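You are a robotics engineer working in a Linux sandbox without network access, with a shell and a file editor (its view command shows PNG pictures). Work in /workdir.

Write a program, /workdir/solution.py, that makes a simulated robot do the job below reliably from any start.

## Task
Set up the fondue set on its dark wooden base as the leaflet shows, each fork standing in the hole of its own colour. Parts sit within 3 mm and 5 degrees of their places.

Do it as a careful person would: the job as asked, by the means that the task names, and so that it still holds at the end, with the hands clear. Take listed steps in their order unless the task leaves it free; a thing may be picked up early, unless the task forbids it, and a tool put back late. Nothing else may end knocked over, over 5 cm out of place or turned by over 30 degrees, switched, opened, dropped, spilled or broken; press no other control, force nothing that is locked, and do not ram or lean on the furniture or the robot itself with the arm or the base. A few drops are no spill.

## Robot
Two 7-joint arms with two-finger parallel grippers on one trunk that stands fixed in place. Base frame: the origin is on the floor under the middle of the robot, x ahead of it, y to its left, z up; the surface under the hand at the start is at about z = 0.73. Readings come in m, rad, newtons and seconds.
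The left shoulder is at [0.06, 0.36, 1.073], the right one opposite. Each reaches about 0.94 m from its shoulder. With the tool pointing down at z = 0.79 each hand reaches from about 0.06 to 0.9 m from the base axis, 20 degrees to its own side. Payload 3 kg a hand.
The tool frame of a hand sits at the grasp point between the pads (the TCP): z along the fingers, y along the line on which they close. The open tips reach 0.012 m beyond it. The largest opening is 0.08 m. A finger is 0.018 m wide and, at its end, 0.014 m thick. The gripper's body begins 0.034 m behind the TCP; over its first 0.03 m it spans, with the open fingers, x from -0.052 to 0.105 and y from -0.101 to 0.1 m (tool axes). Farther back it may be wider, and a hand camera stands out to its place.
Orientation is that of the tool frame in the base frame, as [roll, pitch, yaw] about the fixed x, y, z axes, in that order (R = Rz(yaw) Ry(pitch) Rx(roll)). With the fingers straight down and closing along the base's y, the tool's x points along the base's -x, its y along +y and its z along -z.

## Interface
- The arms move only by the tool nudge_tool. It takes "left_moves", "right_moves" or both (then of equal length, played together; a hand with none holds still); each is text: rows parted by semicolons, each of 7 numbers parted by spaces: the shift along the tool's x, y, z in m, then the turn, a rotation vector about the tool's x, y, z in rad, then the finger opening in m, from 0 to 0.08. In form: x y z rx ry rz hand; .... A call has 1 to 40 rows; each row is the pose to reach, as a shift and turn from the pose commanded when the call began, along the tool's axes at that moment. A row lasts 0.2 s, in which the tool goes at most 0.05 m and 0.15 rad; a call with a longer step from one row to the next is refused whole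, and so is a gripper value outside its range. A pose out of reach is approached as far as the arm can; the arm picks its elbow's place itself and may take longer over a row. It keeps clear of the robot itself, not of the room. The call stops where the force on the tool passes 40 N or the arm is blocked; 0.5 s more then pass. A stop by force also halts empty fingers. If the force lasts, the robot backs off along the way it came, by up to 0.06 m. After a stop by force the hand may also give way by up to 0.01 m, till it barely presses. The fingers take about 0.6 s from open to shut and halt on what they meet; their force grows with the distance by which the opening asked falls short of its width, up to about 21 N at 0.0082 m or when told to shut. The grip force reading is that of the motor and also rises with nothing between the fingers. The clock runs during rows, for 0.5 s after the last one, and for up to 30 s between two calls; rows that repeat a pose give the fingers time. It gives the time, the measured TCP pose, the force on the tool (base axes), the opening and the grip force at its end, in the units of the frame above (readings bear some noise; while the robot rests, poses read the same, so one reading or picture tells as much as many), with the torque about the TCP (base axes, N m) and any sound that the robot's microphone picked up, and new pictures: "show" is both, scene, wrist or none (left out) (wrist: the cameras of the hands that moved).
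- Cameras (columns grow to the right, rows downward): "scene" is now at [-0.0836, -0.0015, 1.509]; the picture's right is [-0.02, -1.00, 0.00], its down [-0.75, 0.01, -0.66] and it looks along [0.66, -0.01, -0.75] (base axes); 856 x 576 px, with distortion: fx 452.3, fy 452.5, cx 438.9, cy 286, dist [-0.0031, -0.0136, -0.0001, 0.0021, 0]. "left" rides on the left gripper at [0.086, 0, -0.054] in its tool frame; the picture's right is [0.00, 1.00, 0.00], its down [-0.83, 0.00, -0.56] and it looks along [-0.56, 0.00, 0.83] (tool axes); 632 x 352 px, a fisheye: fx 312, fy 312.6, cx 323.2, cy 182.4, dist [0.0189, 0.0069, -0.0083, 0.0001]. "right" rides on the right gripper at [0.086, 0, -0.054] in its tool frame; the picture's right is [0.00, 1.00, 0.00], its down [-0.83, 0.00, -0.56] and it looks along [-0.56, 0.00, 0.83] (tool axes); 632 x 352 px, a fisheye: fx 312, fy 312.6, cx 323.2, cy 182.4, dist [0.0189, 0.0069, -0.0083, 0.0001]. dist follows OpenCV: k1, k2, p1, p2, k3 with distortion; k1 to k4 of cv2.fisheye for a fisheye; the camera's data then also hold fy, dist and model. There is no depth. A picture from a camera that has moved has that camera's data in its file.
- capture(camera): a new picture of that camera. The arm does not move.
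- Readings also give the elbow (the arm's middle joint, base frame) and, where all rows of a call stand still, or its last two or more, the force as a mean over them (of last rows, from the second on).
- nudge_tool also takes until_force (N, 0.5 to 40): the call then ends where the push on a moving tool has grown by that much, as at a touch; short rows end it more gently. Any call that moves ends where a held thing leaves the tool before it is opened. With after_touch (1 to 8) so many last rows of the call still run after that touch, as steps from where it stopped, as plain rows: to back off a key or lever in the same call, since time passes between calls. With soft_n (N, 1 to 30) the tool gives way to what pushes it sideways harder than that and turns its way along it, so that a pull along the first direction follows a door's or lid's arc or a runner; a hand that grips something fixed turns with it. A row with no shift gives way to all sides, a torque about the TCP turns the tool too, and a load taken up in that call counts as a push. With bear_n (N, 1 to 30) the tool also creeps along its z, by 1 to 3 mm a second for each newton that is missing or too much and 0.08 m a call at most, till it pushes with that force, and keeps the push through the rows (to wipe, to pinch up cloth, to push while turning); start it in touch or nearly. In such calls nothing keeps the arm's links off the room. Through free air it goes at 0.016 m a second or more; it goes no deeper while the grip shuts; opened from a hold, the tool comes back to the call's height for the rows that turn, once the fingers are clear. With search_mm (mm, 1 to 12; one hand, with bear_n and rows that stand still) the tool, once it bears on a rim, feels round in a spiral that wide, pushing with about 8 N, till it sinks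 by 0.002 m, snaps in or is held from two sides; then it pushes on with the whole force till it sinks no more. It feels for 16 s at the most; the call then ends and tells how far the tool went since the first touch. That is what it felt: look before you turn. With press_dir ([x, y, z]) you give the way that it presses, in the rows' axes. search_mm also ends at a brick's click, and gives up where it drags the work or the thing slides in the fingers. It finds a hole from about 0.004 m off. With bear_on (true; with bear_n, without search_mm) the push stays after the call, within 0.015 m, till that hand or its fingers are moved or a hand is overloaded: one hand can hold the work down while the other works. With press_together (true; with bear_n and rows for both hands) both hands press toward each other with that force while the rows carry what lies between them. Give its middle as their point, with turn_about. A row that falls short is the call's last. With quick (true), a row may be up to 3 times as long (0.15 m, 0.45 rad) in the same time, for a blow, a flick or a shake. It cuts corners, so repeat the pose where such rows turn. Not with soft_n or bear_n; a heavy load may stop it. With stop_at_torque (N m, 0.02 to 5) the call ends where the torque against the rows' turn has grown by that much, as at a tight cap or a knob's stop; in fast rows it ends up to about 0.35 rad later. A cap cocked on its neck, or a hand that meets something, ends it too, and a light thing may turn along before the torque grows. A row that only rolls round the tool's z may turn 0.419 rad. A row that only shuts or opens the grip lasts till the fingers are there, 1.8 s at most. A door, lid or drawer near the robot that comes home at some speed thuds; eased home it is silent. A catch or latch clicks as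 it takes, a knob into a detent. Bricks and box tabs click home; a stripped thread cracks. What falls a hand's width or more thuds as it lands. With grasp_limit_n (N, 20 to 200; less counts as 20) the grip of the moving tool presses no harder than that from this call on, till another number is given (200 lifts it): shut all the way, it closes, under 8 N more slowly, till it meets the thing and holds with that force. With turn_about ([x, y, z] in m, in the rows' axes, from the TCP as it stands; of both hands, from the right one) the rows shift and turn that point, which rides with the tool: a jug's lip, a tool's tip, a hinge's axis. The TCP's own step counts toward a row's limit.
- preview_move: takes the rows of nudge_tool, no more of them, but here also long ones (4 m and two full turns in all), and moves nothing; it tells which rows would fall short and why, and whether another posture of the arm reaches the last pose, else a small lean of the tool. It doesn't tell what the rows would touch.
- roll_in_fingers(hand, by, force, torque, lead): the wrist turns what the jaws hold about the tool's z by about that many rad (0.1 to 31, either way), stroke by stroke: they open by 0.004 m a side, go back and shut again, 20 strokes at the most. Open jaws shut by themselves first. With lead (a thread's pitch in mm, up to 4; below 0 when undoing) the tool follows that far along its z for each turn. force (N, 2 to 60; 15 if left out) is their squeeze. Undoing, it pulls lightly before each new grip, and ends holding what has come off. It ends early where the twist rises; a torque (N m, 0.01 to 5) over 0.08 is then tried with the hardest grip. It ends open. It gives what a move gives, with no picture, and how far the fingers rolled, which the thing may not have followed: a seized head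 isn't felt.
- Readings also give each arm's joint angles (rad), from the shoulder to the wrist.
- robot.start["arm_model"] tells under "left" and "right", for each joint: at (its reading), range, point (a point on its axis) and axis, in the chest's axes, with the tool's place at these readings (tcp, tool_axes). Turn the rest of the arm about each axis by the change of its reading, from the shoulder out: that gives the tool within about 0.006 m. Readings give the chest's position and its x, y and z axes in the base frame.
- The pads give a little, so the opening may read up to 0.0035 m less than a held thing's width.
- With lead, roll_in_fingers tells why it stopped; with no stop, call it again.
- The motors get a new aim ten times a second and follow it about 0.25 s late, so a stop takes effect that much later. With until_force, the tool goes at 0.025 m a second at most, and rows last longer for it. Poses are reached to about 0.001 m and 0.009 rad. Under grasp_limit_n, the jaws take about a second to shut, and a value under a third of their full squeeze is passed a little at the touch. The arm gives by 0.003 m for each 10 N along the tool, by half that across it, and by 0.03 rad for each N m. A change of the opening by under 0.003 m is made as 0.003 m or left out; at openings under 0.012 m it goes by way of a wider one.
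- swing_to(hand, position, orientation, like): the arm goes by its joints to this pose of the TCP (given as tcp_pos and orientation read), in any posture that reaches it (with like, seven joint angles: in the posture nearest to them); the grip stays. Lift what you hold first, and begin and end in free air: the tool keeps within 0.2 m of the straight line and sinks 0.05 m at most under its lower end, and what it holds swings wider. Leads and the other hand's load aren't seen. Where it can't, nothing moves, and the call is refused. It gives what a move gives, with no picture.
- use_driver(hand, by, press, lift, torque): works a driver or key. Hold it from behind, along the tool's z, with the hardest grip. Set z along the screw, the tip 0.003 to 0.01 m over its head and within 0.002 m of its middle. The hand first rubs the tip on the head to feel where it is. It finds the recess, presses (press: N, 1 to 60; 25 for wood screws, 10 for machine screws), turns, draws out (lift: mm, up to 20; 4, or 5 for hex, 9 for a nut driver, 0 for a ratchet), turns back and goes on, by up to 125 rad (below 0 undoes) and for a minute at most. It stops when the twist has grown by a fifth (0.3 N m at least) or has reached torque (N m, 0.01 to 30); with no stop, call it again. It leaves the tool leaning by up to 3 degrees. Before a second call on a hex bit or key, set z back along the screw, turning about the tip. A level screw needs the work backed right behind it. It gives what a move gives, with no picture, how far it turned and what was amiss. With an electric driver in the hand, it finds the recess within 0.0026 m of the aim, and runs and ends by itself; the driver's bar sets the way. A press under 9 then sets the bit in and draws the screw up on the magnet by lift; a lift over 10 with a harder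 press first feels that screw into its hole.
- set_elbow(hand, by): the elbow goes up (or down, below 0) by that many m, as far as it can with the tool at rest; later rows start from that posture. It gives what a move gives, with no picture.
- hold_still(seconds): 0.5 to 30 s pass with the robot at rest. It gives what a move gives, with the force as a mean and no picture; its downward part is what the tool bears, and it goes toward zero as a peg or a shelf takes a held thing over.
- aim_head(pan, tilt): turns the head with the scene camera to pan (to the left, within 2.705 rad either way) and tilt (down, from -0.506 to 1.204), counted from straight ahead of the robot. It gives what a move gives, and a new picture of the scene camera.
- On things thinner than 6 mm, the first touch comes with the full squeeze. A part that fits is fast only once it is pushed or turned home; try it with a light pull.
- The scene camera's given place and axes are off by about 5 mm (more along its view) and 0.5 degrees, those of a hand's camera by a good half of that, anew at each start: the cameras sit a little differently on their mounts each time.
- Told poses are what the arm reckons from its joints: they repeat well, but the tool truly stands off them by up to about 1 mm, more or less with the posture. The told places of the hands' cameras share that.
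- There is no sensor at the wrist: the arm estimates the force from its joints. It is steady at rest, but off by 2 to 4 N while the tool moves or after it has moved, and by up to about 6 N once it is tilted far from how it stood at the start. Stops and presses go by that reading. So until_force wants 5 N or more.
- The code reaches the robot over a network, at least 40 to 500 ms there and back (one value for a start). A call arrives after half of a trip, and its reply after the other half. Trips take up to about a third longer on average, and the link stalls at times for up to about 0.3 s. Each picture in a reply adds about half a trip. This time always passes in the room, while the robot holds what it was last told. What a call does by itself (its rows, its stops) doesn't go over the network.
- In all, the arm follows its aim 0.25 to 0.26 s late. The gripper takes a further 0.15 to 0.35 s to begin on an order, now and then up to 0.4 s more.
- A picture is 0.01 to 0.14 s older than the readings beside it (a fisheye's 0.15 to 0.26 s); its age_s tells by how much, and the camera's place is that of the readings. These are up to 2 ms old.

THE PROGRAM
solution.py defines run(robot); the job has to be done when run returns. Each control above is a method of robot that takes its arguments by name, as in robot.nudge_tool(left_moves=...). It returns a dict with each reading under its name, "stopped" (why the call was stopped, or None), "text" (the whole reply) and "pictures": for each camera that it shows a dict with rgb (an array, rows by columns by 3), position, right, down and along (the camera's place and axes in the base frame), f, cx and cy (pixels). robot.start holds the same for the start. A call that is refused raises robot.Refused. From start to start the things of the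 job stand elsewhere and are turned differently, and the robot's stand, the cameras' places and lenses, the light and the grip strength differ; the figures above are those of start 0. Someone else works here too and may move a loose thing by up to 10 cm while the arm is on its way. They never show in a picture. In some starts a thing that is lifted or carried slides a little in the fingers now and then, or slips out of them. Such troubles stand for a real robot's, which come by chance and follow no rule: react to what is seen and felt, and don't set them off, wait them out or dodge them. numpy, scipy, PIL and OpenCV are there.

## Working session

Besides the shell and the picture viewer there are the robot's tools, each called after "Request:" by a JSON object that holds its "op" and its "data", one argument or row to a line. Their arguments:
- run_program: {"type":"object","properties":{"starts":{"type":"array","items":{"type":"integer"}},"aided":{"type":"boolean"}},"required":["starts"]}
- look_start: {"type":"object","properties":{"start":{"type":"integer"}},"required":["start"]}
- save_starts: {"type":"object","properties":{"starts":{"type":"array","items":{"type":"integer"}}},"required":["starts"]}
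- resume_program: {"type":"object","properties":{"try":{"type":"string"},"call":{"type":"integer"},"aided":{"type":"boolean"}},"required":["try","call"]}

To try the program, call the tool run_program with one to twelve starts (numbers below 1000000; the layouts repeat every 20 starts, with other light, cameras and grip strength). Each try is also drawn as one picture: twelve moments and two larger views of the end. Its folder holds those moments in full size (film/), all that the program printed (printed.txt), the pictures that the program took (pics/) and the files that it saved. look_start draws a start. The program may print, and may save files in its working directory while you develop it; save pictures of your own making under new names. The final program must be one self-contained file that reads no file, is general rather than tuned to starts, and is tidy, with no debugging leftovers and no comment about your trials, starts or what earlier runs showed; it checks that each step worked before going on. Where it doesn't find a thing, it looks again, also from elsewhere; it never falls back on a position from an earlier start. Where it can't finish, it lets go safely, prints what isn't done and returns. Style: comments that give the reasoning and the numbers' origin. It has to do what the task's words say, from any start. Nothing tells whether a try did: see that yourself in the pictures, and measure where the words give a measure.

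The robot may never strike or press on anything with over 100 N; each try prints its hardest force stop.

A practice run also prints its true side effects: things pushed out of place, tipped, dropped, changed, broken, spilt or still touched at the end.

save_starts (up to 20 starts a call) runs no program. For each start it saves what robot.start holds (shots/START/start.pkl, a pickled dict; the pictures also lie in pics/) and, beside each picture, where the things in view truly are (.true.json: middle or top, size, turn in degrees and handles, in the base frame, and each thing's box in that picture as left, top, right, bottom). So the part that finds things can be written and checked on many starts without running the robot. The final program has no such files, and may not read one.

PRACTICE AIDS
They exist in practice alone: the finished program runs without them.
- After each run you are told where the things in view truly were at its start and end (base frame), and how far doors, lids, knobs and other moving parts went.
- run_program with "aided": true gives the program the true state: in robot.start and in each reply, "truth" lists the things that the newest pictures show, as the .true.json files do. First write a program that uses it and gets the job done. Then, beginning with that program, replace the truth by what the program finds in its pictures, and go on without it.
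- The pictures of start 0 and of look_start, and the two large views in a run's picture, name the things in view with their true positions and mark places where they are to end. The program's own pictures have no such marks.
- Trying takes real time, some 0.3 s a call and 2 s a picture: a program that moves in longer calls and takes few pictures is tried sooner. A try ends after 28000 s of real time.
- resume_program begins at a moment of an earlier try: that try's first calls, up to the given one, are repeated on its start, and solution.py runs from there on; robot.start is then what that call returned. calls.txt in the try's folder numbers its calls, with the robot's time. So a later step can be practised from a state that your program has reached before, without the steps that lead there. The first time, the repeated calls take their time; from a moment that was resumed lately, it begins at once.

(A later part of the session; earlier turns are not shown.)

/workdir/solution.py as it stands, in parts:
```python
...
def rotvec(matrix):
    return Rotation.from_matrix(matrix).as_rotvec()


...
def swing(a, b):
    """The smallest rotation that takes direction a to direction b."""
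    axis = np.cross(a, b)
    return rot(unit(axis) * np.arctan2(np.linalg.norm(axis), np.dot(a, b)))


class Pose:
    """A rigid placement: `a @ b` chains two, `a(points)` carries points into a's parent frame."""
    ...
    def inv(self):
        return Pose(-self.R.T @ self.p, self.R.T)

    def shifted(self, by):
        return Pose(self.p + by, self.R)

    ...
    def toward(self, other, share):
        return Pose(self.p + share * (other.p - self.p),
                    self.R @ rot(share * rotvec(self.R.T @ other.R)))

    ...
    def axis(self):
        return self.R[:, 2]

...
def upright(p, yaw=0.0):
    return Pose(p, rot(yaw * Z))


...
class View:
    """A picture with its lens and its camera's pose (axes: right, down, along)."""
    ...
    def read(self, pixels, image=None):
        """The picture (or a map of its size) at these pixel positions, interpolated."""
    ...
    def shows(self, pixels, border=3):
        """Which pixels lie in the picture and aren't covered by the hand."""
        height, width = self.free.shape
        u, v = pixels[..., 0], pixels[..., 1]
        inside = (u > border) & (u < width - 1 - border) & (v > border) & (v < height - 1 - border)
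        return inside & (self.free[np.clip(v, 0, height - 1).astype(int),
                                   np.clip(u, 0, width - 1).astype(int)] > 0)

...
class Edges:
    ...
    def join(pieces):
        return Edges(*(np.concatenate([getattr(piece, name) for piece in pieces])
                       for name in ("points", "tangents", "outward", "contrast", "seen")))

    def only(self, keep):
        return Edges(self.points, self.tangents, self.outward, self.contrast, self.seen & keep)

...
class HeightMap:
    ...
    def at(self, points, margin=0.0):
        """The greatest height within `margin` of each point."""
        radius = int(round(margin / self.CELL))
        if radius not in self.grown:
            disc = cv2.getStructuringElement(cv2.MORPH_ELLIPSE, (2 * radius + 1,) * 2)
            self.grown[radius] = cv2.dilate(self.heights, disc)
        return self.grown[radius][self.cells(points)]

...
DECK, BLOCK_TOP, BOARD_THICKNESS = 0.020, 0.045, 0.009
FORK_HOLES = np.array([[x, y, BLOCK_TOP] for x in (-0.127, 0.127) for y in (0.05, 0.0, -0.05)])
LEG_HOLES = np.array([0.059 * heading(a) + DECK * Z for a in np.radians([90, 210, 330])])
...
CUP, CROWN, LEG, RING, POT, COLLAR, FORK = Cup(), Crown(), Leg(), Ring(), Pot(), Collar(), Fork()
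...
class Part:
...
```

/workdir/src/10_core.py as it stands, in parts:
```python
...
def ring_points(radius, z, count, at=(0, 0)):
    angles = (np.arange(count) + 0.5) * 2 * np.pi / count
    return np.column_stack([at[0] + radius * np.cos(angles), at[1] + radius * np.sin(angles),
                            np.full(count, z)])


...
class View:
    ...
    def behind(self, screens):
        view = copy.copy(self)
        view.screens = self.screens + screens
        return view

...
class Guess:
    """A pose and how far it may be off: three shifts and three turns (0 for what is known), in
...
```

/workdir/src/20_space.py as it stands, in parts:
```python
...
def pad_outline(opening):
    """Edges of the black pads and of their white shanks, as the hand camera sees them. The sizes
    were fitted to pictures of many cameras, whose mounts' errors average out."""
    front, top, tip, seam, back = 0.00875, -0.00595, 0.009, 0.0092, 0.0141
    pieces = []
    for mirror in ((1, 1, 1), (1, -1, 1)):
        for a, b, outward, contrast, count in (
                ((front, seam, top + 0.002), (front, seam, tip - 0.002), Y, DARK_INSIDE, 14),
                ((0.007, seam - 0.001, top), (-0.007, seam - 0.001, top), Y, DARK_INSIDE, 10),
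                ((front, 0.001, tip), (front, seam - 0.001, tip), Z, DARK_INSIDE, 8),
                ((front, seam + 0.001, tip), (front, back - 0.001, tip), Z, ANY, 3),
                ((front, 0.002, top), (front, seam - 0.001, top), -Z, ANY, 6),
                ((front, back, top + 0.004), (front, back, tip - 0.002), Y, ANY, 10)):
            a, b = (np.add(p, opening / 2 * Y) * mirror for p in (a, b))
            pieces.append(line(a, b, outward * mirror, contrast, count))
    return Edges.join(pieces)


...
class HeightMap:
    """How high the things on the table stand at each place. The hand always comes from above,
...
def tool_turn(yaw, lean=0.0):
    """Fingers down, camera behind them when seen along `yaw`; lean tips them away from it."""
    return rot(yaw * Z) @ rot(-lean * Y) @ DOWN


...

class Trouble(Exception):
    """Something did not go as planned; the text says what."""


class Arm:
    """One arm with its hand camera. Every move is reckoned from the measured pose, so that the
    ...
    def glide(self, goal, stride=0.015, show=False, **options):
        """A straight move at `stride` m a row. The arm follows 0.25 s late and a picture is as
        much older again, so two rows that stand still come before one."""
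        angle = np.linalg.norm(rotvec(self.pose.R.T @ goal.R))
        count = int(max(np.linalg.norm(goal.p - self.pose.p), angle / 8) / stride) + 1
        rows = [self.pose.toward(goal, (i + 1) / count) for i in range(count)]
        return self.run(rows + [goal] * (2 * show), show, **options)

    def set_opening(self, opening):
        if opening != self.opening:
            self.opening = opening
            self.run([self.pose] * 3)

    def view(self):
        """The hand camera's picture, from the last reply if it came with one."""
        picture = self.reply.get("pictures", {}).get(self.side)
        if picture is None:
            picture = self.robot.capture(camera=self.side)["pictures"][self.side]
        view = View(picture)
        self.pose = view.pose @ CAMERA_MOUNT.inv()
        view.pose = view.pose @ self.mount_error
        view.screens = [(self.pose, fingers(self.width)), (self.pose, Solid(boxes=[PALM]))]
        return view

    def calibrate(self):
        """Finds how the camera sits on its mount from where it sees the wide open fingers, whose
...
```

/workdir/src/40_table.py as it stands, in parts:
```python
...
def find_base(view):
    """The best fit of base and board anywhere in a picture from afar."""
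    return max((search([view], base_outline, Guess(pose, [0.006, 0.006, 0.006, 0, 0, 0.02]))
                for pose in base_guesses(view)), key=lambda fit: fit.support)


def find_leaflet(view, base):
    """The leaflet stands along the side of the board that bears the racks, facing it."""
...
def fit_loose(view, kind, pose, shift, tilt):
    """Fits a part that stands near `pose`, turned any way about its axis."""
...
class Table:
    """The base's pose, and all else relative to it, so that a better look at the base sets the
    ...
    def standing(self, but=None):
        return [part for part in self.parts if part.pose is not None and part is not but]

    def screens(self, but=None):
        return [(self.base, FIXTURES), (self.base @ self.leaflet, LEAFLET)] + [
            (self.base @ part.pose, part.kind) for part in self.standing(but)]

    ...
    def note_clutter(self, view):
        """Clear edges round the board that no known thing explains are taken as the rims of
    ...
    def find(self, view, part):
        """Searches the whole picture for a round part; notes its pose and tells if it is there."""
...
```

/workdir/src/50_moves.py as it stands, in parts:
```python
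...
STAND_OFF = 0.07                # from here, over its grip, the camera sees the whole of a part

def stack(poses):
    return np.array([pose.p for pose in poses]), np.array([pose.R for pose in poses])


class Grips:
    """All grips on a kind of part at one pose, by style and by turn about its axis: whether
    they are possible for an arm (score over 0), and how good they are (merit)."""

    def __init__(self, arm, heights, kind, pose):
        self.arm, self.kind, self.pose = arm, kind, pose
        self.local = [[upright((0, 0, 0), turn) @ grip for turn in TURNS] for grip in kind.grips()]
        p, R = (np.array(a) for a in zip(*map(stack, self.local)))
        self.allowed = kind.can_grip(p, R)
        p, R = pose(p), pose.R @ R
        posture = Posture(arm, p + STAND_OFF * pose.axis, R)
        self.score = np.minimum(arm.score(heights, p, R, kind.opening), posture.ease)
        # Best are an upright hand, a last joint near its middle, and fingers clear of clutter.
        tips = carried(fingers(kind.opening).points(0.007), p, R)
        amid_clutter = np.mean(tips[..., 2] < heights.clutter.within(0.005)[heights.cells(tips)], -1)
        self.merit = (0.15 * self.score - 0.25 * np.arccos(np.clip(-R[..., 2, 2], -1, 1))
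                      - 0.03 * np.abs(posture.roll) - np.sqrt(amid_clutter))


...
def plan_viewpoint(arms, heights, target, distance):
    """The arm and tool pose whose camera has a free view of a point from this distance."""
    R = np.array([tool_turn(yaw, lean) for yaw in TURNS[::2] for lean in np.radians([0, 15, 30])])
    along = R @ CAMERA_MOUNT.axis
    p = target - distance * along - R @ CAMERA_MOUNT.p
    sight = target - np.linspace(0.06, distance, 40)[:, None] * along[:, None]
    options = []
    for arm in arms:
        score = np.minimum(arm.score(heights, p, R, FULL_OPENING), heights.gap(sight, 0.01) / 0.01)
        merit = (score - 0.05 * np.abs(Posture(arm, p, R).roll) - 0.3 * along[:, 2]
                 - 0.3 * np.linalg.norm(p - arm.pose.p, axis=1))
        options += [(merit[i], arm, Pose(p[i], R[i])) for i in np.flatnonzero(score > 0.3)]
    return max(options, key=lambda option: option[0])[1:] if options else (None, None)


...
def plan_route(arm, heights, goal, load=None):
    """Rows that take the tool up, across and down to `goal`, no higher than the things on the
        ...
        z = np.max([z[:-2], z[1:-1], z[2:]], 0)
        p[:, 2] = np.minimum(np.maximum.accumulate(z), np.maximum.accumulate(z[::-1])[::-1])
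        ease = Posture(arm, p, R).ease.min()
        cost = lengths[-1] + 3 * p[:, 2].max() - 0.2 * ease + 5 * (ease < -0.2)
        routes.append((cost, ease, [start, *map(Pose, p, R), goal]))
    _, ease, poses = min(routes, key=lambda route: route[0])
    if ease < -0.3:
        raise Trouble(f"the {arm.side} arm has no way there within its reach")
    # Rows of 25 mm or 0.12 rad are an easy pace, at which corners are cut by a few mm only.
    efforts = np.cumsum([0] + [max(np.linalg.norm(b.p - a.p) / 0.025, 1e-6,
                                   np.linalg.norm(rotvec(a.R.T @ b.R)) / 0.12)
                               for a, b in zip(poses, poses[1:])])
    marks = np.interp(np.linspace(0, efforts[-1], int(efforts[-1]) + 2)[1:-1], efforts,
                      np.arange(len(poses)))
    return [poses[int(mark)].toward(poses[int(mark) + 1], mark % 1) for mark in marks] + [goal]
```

```bash
cd /workdir && cat > src/60_job.py <<'EOF'


# ---------------------------------------------------------------------------------------------
# The job
# ---------------------------------------------------------------------------------------------

PARK = np.array([0.42, 0.62, 1.12])     # beside the head camera's picture, and over everything
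ATTEMPTS = 5
# How far things may stand from where they are expected, as (three shifts, three turns).
BASE_FROM_AFAR = (0.008, 0.008, 0.008, 0.004, 0.004, 0.015)
BASE_FROM_NEAR = (0.002, 0.002, 0.0015, 0.004, 0.004, 0.006)
IN_FINGERS = (0.002, 0.001, 0.0015, 0.025, 0.04, 0.03)
IN_HOLDER = (0.003, 0.003, 0.001, 0.02, 0.02, 0.03)


class Job:
    def __init__(self, robot):
        self.robot = robot
        self.arms = [Arm(robot, side) for side in ("left", "right")]
        self.table = None
        self.head_error = Pose()

    # Getting about

    def park(self, arm):
        side = -arm.mirror
        goal = Pose(PARK * (1, side, 1), tool_turn(0.6 * side))
        if np.linalg.norm(arm.pose.p - goal.p) > 0.03:
            # Until the table has been seen, all is taken as full up to the parking height.
            heights = self.table.heights() if self.table else HeightMap(PARK[2] - 0.03)
            arm.run(plan_route(arm, heights, goal))

    def travel(self, arm, goal, load=None):
        """Takes a hand to `goal`, with the other one out of its way, and gives its view there."""
        for other in self.arms:
            if other is not arm:
                self.park(other)
        arm.run(plan_route(arm, self.table.heights(), goal, load) + [goal] * 2, show=True)
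        return arm.view()

    # Looking

    def head_view(self):
        for arm in self.arms:
            self.park(arm)
        view = View(self.robot.capture(camera="scene")["pictures"]["scene"])
        view.pose = view.pose @ self.head_error
        return view

    def hand_view(self, place, distance):
        """A hand camera's view of a place given in the base's frame."""
        arm, pose = plan_viewpoint(self.arms, self.table.heights(), self.table.base(place), distance)
        return self.travel(arm, pose)

    def survey(self):
        for arm in self.arms:
            arm.calibrate()
        view = self.head_view()
        fit = find_base(view)
        if fit.support < 0.52:
            raise Trouble("the base is not in sight")
        table = self.table = Table(fit.pose, find_leaflet(view, fit.pose))
        table.parts = ([Part(LEG, Pose(slot)) for slot in LEG_SLOTS]
                       + [Part(FORK, Pose(slot)) for slot in FORK_SLOTS])
        for kind in (CROWN, RING, COLLAR, POT, CUP):
            table.parts.append(Part(kind))
            table.find(view, table.parts[-1])
        table.note_clutter(view)

        close = self.hand_view(BLOCK_TOP * Z, 0.25).behind(table.screens())
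        fit = search([close], base_marks, Guess(table.base, BASE_FROM_AFAR))
        if fit.support < 0.5:
            raise Trouble("the base's marks are not where it seemed to be")
        self.head_error = view.pose.inv() @ fit.pose @ table.base.inv() @ view.pose
        table.base = fit.pose

    def refit_base(self, view):
        """Sets the base where this view shows it. What is then measured against it in the same
        view is free of the errors of that arm and camera."""
        table = self.table
        guess = Guess(upright(table.base.p, table.base.yaw), BASE_FROM_NEAR)
        fit = search([view.behind(table.screens())], base_marks, guess)
        if fit.support > 0.5 and fit.in_view > 0.08:
            table.base = fit.pose

    def inspect(self, view, part):
        """Measures a part in a close view; tells whether it is there."""
        table, kind = self.table, part.kind
        view, pose = view.behind(table.screens(part)), table.base @ part.pose
        if kind.circles:
            fit = fit_loose(view, kind, pose, 0.005, 0.1)
        else:
            fit = search([view], kind.outline, Guess(pose, IN_HOLDER))
        part.pose = table.base.inv() @ fit.pose if kind.shows(view, fit) else None
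        return part.pose is not None

    def seek(self, part):
        if not (part.kind.circles and self.table.find(self.head_view(), part)):
            raise Trouble(f"the {part.name} was not found")

    def assign_forks(self):
        """Gives each fork the hole whose paint is nearest to its handle's hue."""
        table, forks = self.table, self.table.of(FORK)
        view = self.hand_view(FORK_SLOTS.mean(0) + 0.06 * Z, 0.3)
        for fork in forks:
            if not self.inspect(view, fork):
                raise Trouble("a fork is not in its rack")
            colours = view.behind(table.screens(fork)).colours((table.base @ fork.pose)(FORK.patch_points))
            fork.hue = hue(np.median(colours, 0))
        view = self.hand_view(BLOCK_TOP * Z, 0.25)
        self.refit_base(view)
        view = view.behind(table.screens())
        paints = [hue(np.median(view.colours(table.base(ring_points(0.0095, BLOCK_TOP, 24, hole))), 0))
                  for hole in FORK_HOLES]
        _, holes = linear_sum_assignment([[fork.hue @ paint for paint in paints] for fork in forks],
                                         maximize=True)
        for fork, hole in zip(forks, holes):
            fork.seat = Pose(FORK_HOLES[hole] - FORK.sink * Z)

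    # Handling

    def stages(self, part):
        """Where a part may be stood on its way, so that the other hand can take it on."""
        if part.kind is not FORK:
            return []
        table = self.table
        block = [hole - FORK.sink * Z for hole in FORK_HOLES if hole[0] == part.seat.p[0]]
        return [table.base @ Pose(place) for place in [*FORK_SLOTS, *block]
                if all(np.linalg.norm(other.pose.p - place) > 0.01 for other in table.standing())]

    def approach(self, part):
        """Brings a hand over a part, where the close view confirms the planned grip."""
        table, kind, looked = self.table, part.kind, 0
        for _ in range(6):
            if part.pose is None:
                self.seek(part)
                looked = 0
            pose = table.base @ part.pose
            plan = plan_transfer(self.arms, table.heights(part), kind, pose, table.base @ part.seat,
                                 self.stages(part))
            arm, goal = plan.arm, stand_off(kind, pose, pose @ plan.grip)[-1]
            off = arm.pose.inv() @ goal
            if looked and np.linalg.norm(off.p) < 0.02 and np.linalg.norm(rotvec(off.R)) < 0.2:
                return plan
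            arm.set_opening(kind.opening)
            looked = self.inspect(self.travel(arm, goal), part)
        raise Trouble(f"the {part.name} is not where it seemed to be")

    def pick(self, arm, part, grip):
        kind, pose = part.kind, self.table.base @ part.pose
        tool = pose @ grip
        clear, over = stand_off(kind, pose, tool)
        arm.set_opening(kind.opening)
        if arm.run(straight([arm.pose, over, clear, tool], 0.004), until_force=8):
            raise Trouble(f"the fingers met something on the way down to the {part.name}")
        arm.set_opening(0.0)
        if not arm.holds(kind):
            raise Trouble(f"the fingers closed on {arm.width * 1000:.1f} mm, not on the {part.name}")
        held, part.pose = arm.pose.inv() @ pose, None
        arm.glide(arm.pose.shifted((kind.sink + 0.015) * Z), 0.008)
        if not arm.holds(kind):
            raise Trouble(f"the {part.name} slipped out")
        return held

    def line_up(self, arm, part, held, target):
        """Moves a held part till it hangs 4 mm over its place as the camera sees both. Gives its
        pose in the tool frame."""
        table, kind = self.table, part.kind
        for _ in range(5):
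            view = arm.view()
            fit = search([view.behind(table.screens())], kind.outline,
                         Guess(arm.pose @ held, IN_FINGERS, arm.pose))
            if not (arm.holds(kind) and kind.shows(view, fit)):
                raise Trouble(f"the {part.name} is not seen in the fingers")
            self.refit_base(view.behind([(fit.pose, kind)]))
            wanted, seen = (table.base @ target).shifted((kind.sink + 0.004) * Z), arm.pose.inv() @ fit.pose
            if not kind.period:
                wanted.R = swing(fit.pose.axis, wanted.axis) @ fit.pose.R
            error = wanted.inv() @ fit.pose
            good = np.linalg.norm(error.p[:2]) < 0.0003 and error.tilt < 0.015
            arm.glide(wanted @ seen.inv(), 0.005, show=not good)
            if good:
                break
        return seen

    def place(self, arm, part, held, target):
        table, kind = self.table, part.kind
        self.travel(arm, (table.base @ target).shifted((kind.sink + 0.015) * Z) @ held.inv(),
                    held(kind.skin))
        for feel in (False, False, True):
            held = self.line_up(arm, part, held, target)
            hover = arm.pose

            def gap():
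                return (arm.pose @ held).p[2] - table.base(target.p)[2]

            arm.glide(hover.shifted(-(gap() + 0.003) * Z), 0.0015, until_force=6)
            if gap() > 0.002 and feel:
                arm.run([arm.pose] * 5, bear_n=10, search_mm=4, press_dir=list(-arm.pose.R[2]))
                arm.glide(arm.pose.shifted(0.0015 * Z))
            if gap() < 0.002 + 0.0015 * feel:
                break
            arm.glide(hover, 0.005, show=True)
        else:
            raise Trouble(f"the {part.name} does not go in")
        arm.glide(arm.pose.shifted(0.001 * Z))
        part.pose = target
        self.let_go(arm, kind)
        view = arm.view()
        self.refit_base(view)
        self.inspect(view, part)

    def let_go(self, arm, kind):
        arm.set_opening(kind.opening)
        arm.glide(arm.pose.shifted(STAND_OFF * Z), 0.01, show=True)

    def fit_in(self, part):
        """Brings a part to its seat; tells whether it was then seen there."""
        for _ in range(ATTEMPTS):
            if part.seated:
                break
            arm = None
            try:
                plan = self.approach(part)
                arm, target = plan.arm, self.table.base.inv() @ plan.target
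                held = self.pick(arm, part, plan.grip)
                self.place(arm, part, held, target)
            except Trouble as trouble:
                print(f"{part.name}: {trouble}")
                if arm:
                    self.let_go(arm, part.kind)
        return part.seated

    def assemble(self):
        table = self.table
        (cup,), (crown,), (ring,), (pot,), (collar,) = map(table.of, (CUP, CROWN, RING, POT, COLLAR))
        legs = table.of(LEG)
        for part, z in ((cup, 0.010), (crown, 0.040), (ring, 0.090), (pot, 0.094), (collar, 0.168)):
            part.seat = Pose(z * Z)
        for leg, hole in zip(legs, LEG_HOLES[::-1]):
            leg.seat = Pose(hole - LEG.sink * Z)
        self.assign_forks()
        forks = sorted(table.of(FORK), key=lambda fork: (fork.seat.p[0], -table.base(fork.seat.p * Y)[0]))
        for part in [cup, crown, *legs, ring, pot, collar, *forks]:
            if not self.fit_in(part):
                raise Trouble(f"the {part.name} is not in its place")


def run(robot):
    job = Job(robot)
    try:
        job.survey()
        job.assemble()
    except Trouble as trouble:
        print(f"Not done: {trouble}")
    for arm in job.arms:
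        job.park(arm)
EOF
python - <<'EOF'
p='/workdir/src/50_moves.py'; s=open(p).read()
s=s.replace('''def stack(poses):
    return np.array([pose.p for pose in poses]), np.array([pose.R for pose in poses])
''','''def stack(poses):
    return np.array([pose.p for pose in poses]), np.array([pose.R for pose in poses])


def stand_off(kind, pose, tool):
    """The way out of a grip on a part at `pose`: along the part's axis till the tips are 4 mm
    over its top, then straight up."""
    along = kind.height - kind.grip_height + 0.016
    clear = tool.shifted(along * pose.axis)
    return clear, clear.shifted((STAND_OFF - along) * Z)
''')
s=s.replace('''    # Rows of 25 mm or 0.12 rad are an easy pace, at which corners are cut by a few mm only.
    efforts = np.cumsum([0] + [max(np.linalg.norm(b.p - a.p) / 0.025, 1e-6,
                                   np.linalg.norm(rotvec(a.R.T @ b.R)) / 0.12)
                               for a, b in zip(poses, poses[1:])])
    marks = np.interp(np.linspace(0, efforts[-1], int(efforts[-1]) + 2)[1:-1], efforts,
                      np.arange(len(poses)))
    return [poses[int(mark)].toward(poses[int(mark) + 1], mark % 1) for mark in marks] + [goal]
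''','''    # Rows of 25 mm are an easy pace, at which corners are cut by a few mm only.
    return straight(poses, 0.025)
''')
s=s.replace('''        self.merit = (0.15 * self.score - 0.25 * np.arccos(np.clip(-R[..., 2, 2], -1, 1))
                      - 0.03 * np.abs(posture.roll) - np.sqrt(amid_clutter))''','''        turn = np.arccos(np.clip((np.sum(R * arm.pose.R, (-1, -2)) - 1) / 2, -1, 1))
        self.merit = (0.15 * self.score - 0.25 * np.arccos(np.clip(-R[..., 2, 2], -1, 1))
                      - 0.03 * np.abs(posture.roll) - 0.02 * turn - np.sqrt(amid_clutter))''')
s=s.replace('''        # Best are an upright hand, a last joint near its middle, and fingers clear of clutter.''','''        # Best are an upright hand that needs little turning, and fingers clear of clutter.''')
s=s.replace('''    return max(options, key=lambda option: option[0])[1:] if options else (None, None)''','''    if not options:
        raise Trouble("no hand camera can get a view there")
    return max(options, key=lambda option: option[0])[1:]''')
open(p,'w').write(s)
p='/workdir/src/20_space.py'; s=open(p).read()
s=s.replace('''class Trouble(Exception):''','''def straight(poses, stride):
    """Rows that lead from pose to pose in even steps of at most `stride` m, or 5 rad for each m
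    of it."""
    efforts = np.cumsum([0] + [max(np.linalg.norm(b.p - a.p), 1e-9,
                                   np.linalg.norm(rotvec(a.R.T @ b.R)) / 5) / stride
                               for a, b in zip(poses, poses[1:])])
    marks = np.interp(np.linspace(0, efforts[-1], int(efforts[-1]) + 2)[1:-1], efforts,
                      np.arange(len(poses)))
    return [poses[int(mark)].toward(poses[int(mark) + 1], mark % 1) for mark in marks] + [poses[-1]]


class Trouble(Exception):''')
s=s.replace('''        angle = np.linalg.norm(rotvec(self.pose.R.T @ goal.R))
        count = int(max(np.linalg.norm(goal.p - self.pose.p), angle / 8) / stride) + 1
        rows = [self.pose.toward(goal, (i + 1) / count) for i in range(count)]
        return self.run(rows + [goal] * (2 * show), show, **options)
''','''        return self.run(straight([self.pose, goal], stride) + [goal] * (2 * show), show, **options)
''')
s=s.replace('''    def view(self):
        """The hand camera's picture''','''    def holds(self, kind):
        return (self.opening == 0
                and abs(self.width - kind.grip_width) < min(0.003, kind.grip_width / 2))

    def view(self):
        """The hand camera's picture''')
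open(p,'w').write(s)
EOF
cat > dev/harness.py <<'EOF'


# ======================= DEV HARNESS (not part of the final program) =======================
import pickle, time, traceback, json, os
np.set_printoptions(suppress=True, linewidth=220)
_NAMES={'burner cup':CUP,'burner crown':CROWN,'stand leg':LEG,'pot ring':RING,'cheese pot':POT,'splash collar':COLLAR,'fondue fork':FORK}
def _mm(v,n=1): return np.round(np.asarray(v,float)*1e3,n)
class _Proxy:
    def __init__(s,robot): s.r=robot; s.start=robot.start; s.Refused=robot.Refused; s.n=0; s.log=[]; s.truth=robot.start.get('truth'); s.f=open('calls.pkl','wb'); pickle.dump(('start',{},robot.start),s.f)
    def __getattr__(s,name):
        def call(**k):
            s.n+=1; r=getattr(s.r,name)(**k); pickle.dump((name,k,r),s.f); s.f.flush()
            if r.get('truth'): s.truth=r['truth']
            side='left' if 'left_moves' in k else 'right' if 'right_moves' in k else None
            if side:
                o={a:b for a,b in k.items() if 'moves' not in a and a!='press_dir'}
                extra=r['text'] if (r['stopped'] and 'as much as was asked' not in r['stopped']) or 'search_mm' in k or 'out of reach' in r['text'] or 'hear' in r['text'] or 'sound' in r['text'] else ''
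                print('   #%d t%.0f %s rows %d %s -> p %s F %s w %.1f %s %s'%(s.n,r['clock'],side[0].upper(),k[side+'_moves'].count(';')+1,o,_mm(r[side+'_tcp_pos']),np.round(r[side+'_contact_force'],1),r[side+'_gripper_width']*1e3,'TOUCH' if r['stopped'] else '',extra[:420].replace('\n',' | ')),flush=True)
            else: print('   #%d %s %s'%(s.n,name,k),flush=True)
            return r
        return call
_P=None;_J=None;_V=[]
def _kind_of(outline): return getattr(outline,'__self__',None)
_search=search
_depth=[0]
def search(views,outline,guess):
    fit=_search(views,outline,guess); v=views[0]; k=_kind_of(outline)
    if v.fisheye and (k or outline is base_marks):
        name=k.name if k else 'base'; g=guess.at(np.zeros(6)); t=''
        if k and _P.truth:
            c=fit.pose(k.height/2*Z); T=[u for u in _P.truth if _NAMES.get(u['name']) is k]
            if T: u=min(T,key=lambda u:np.linalg.norm(c-u['centre'])); t='| vs truth %s tilt %.1f yaw %.1f'%(_mm(c-u['centre']),u['tilt'],u['yaw'])
        print('      fit[%d] %s sup %.2f view %.2f p %s d %s tilt %.1f yaw %.1f %s'%(len(_V),name,fit.support,fit.in_view,_mm(fit.pose.p),_mm(fit.pose.p-g.p),np.degrees(fit.pose.tilt),np.degrees(fit.pose.yaw),t),flush=True)
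        _V.append(0); pickle.dump(dict(call=_P.n,name=name,pose=(fit.pose.p,fit.pose.R),guess=(g.p,g.R),sigma=guess.sigma,frame=(guess.frame.p,guess.frame.R),cam=(v.pose.p,v.pose.R),side=getattr(v,'side',None),screens=[(p.p,p.R,so.tubes,so.boxes) for p,so in v.screens]),_FF); _FF.flush()
    return fit
_plan=plan_transfer
def plan_transfer(*a,**k):
    pl=_plan(*a,**k); print('   plan %s %s score %.2f lean %.0f target %s'%(a[2].name,pl.arm.side,pl.score,np.degrees(np.arccos(-pl.grip.axis[2])),_mm((_J.table.base.inv()@pl.target).p,0))); return pl
def _trace(name):
    f=getattr(Job,name)
    def g(s,*a,**k):
        print('%s %s'%(name.upper(),' '.join(x.name for x in a if isinstance(x,Part))),flush=True); r=f(s,*a,**k)
        if name in('place','fit_in'):
            p=[x for x in a if isinstance(x,Part)][0]
            if p.pose is not None and p.seat is not None: o=p.seat.inv()@p.pose; print('   => %s off %s tilt %.1f yaw %.1f seated %s'%(p.name,_mm(o(p.kind.height/2*Z)-p.kind.height/2*Z),np.degrees(o.tilt),np.degrees(o.yaw),p.seated))
        return r
    setattr(Job,name,g)
for _n in('survey','seek','assign_forks','approach','pick','line_up','place','fit_in','let_go'):
    if hasattr(Job,_n): _trace(_n)
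_init=Job.__init__
def _i(s,r):
    global _J; _J=s; _init(s,r)
Job.__init__=_i
_cal=Arm.calibrate
def _c(s): _cal(s); print('   calib',s.side,'%.2f'%s.mount_support,_mm(s.mount_error.p),np.round(rotvec(s.mount_error.R),4))
Arm.calibrate=_c
_run=run
def run(robot):
    global _P,_FF
    _P=_Proxy(robot); _FF=open('fits.pkl','wb'); t=time.time()
    try: _run(_P)
    except Exception: traceback.print_exc(file=__import__('sys').stdout)
    print('END calls %d real %.0f s cpu %.0f s'%(_P.n,time.time()-t,time.process_time()))
EOF
cat > dev/build.sh <<'EOF'
#!/bin/bash
# build.sh [final] : concatenates src (+ harness unless final) into solution.py
cd /workdir; cat src/*.py > solution.py; [ "$1" = final ] || cat dev/harness.py >> solution.py
python -m py_compile solution.py && wc -l solution.py
EOF
chmod +x dev/build.sh; dev/build.sh; python -m pyflakes solution.py 2>&1 | head
```

```text
1590 solution.py
python3.13: No module named pyflakes
```

Request:
{"op": "run_program", "data": {
  "starts": [0],
  "aided": true
}}

```text
start 0: the program ran to its end; ended at 415 s after 160 calls; force stops 0; side effects: none; picture: runs/009_start0/film.png
truly, at the start (base frame, m): burner cup middle [0.447, 0.09, 0.754], turned -26.0 degrees; burner crown middle [0.525, -0.07, 0.751], turned 90.0 degrees; stand leg middle [0.515, -0.15, 0.786], turned 90.0 degrees; stand leg middle [0.515, -0.195, 0.786], turned 90.0 degrees; stand leg middle [0.515, -0.24, 0.786], turned 90.0 degrees; pot ring middle [0.695, -0.43, 0.751], turned 90.0 degrees; cheese pot middle [0.647, 0.211, 0.779], turned -169.0 degrees; splash collar middle [0.537, -0.35, 0.751], turned 90.0 degrees; fondue fork middle [0.525, 0.253, 0.836], turned 90.0 degrees; fondue fork middle [0.525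, 0.127, 0.836], turned 90.0 degrees; fondue fork middle [0.525, 0.295, 0.836], turned 90.0 degrees; fondue fork middle [0.525, 0.085, 0.836], turned 90.0 degrees; fondue fork middle [0.525, 0.211, 0.836], turned 90.0 degrees; fondue fork middle [0.525, 0.169, 0.836], turned 90.0 degrees; fondue parts board middle [0.615, -0.1, 0.749], turned 90.0 degrees; fondue base middle [0.677, -0.1, 0.761], turned 90.0 degrees
truly, at the end (base frame, m): burner cup middle [0.677, -0.1, 0.767], turned -11.0 degrees; burner crown middle [0.677, -0.099, 0.79], turned 90.0 degrees; stand leg middle [0.706, -0.151, 0.794], turned 76.0 degrees; stand leg middle [0.618, -0.1, 0.794], turned 97.0 degrees; pot ring middle [0.676, -0.1, 0.833], turned -150.0 degrees; cheese pot middle [0.677, -0.099, 0.871], turned 90.0 degrees; splash collar middle [0.537, -0.35, 0.751], turned 90.0 degrees; fondue fork middle [0.525, 0.253, 0.836], turned 90.0 degrees; fondue fork middle [0.525, 0.127, 0.836], turned 90.0 degrees; fondue fork middle [0.525, 0.295, 0.836], turned 90.0 degrees; fondue fork middle [0.525, 0.085, 0.836], turned 90.0 degrees; fondue fork middle [0.525, 0.211, 0.836], turned 90.0 degrees; fondue fork middle [0.525, 0.169, 0.836], turned 90.0 degrees; teal t-shirt middle [0.418, 0.578, 0.752], its own corners (two of the hem, then the upper outer ends) [[0.376, 0.598, 0.731], [0.411, 0.564, 0.752], [0.334, 0.645, 0.733], [0.386, 0.504, 0.731]], the middle of its top edge [0.517, 0.656, 0.734], 24% lying open; fondue leaflet middle [0.35, -0.3, 0.863], turned 90.0 degrees
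-4.8] w 4.6  
PLACE pot
   #151 t390 L rows 3 {'show': 'wrist'} -> p [ 619.6 -145.4  921.9] F [ 0.3 -1.8 -3.5] w 4.6  
LINE_UP pot
      fit[139] pot sup 0.70 view 0.49 p [673.3 -99.  851.6] d [-5.4  1.2 -3.5] tilt 2.3 yaw -86.1 | vs truth [2.2 1.3 1.1] tilt 2.0 yaw 93.0
      fit[140] base sup 0.84 view 0.30 p [ 677.4 -100.2  740.2] d [ 0.  -0.2  0.1] tilt 0.0 yaw 90.1 
   #152 t393 L rows 6 {'show': 'wrist'} -> p [ 619.1 -144.7  911. ] F [ 0.  -0.5 -4.1] w 4.7  
      fit[141] pot sup 0.70 view 0.51 p [ 677.2 -100.8  843.2] d [-5.7  1.1 -3.7] tilt 0.4 yaw -90.9 | vs truth [1.4 0.  0.7] tilt 1.0 yaw 89.0
      fit[142] base sup 0.96 view 0.31 p [ 677.5 -100.   739.9] d [ 0.1  0.2 -0.3] tilt 0.0 yaw 90.2 
   #153 t395 L rows 3 {'show': 'wrist'} -> p [ 619.  -144.7  911.2] F [-0.3 -0.4 -6.7] w 4.7  
      fit[143] pot sup 0.68 view 0.51 p [676.7 -99.8 843.6] d [-5.8  1.  -3.8] tilt 0.3 yaw -89.9 | vs truth [1.6 0.  1.1] tilt 0.0 yaw 90.0
      fit[144] base sup 0.94 view 0.32 p [677.4 -99.9 739.8] d [-0.1  0.1 -0.1] tilt 0.0 yaw 90.1 
   #154 t396 L rows 3 {'show': 'wrist'} -> p [ 619.8 -144.9  910.3] F [-0.8  0.1 -5.2] w 4.7  
      fit[145] pot sup 0.68 view 0.51 p [ 677.6 -100.2  842.5] d [-5.9  1.  -3.9] tilt 0.1 yaw -89.8 | vs truth [ 1.5 -0.1  1. ] tilt 0.0 yaw 90.0
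      fit[146] base sup 0.94 view 0.32 p [ 677.4 -100.   740. ] d [ 0.  -0.1  0.2] tilt 0.0 yaw 90.1 
   #155 t398 L rows 1 {} -> p [ 619.8 -144.9  910.2] F [-0.6  0.2 -5.1] w 4.7  
   #156 t400 L rows 8 {'until_force': 6} -> p [ 619.7 -144.3  900.5] F [ 0.5 -0.3 -3.5] w 4.7  
   #157 t401 L rows 1 {} -> p [ 619.6 -144.4  901. ] F [ 2.6 -0.5 -4.6] w 4.7  
LET_GO 
   #158 t403 L rows 3 {} -> p [ 620.9 -144.4  900.9] F [ 1.1 -1.2  0.4] w 29.6  
   #159 t406 L rows 10 {'show': 'wrist'} -> p [ 620.5 -144.8  971. ] F [ 1.1 -0.3  1.2] w 29.6  
      fit[147] base sup 1.00 view 0.33 p [ 677.4 -100.1  740.1] d [-0.1 -0.2  0. ] tilt 0.0 yaw 90.1 
      fit[148] pot sup 0.82 view 0.94 p [678.5 -99.8 831.4] d [ 1.1  0.3 -2.7] tilt 0.1 yaw -89.9 | vs truth [ 1.4 -0.9 -0.1] tilt 0.0 yaw 90.0
      fit[149] pot sup 0.82 view 0.94 p [678.5 -99.9 831.4] d [-0. -0.  0.] tilt 0.1 yaw -90.0 | vs truth [ 1.4 -0.9 -0.1] tilt 0.0 yaw 90.0
   => pot off [ 0.2 -1.1 -2.6] tilt 0.1 yaw 179.8 seated False
   => pot off [ 0.2 -1.1 -2.6] tilt 0.1 yaw 179.8 seated False
Not done: the pot is not in its place
   #160 t414 L rows 33 {} -> p [ 418.5  619.4 1120.7] F [0.2 1.1 1. ] w 29.6  
END calls 160 real 468 s cpu 42 s
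```

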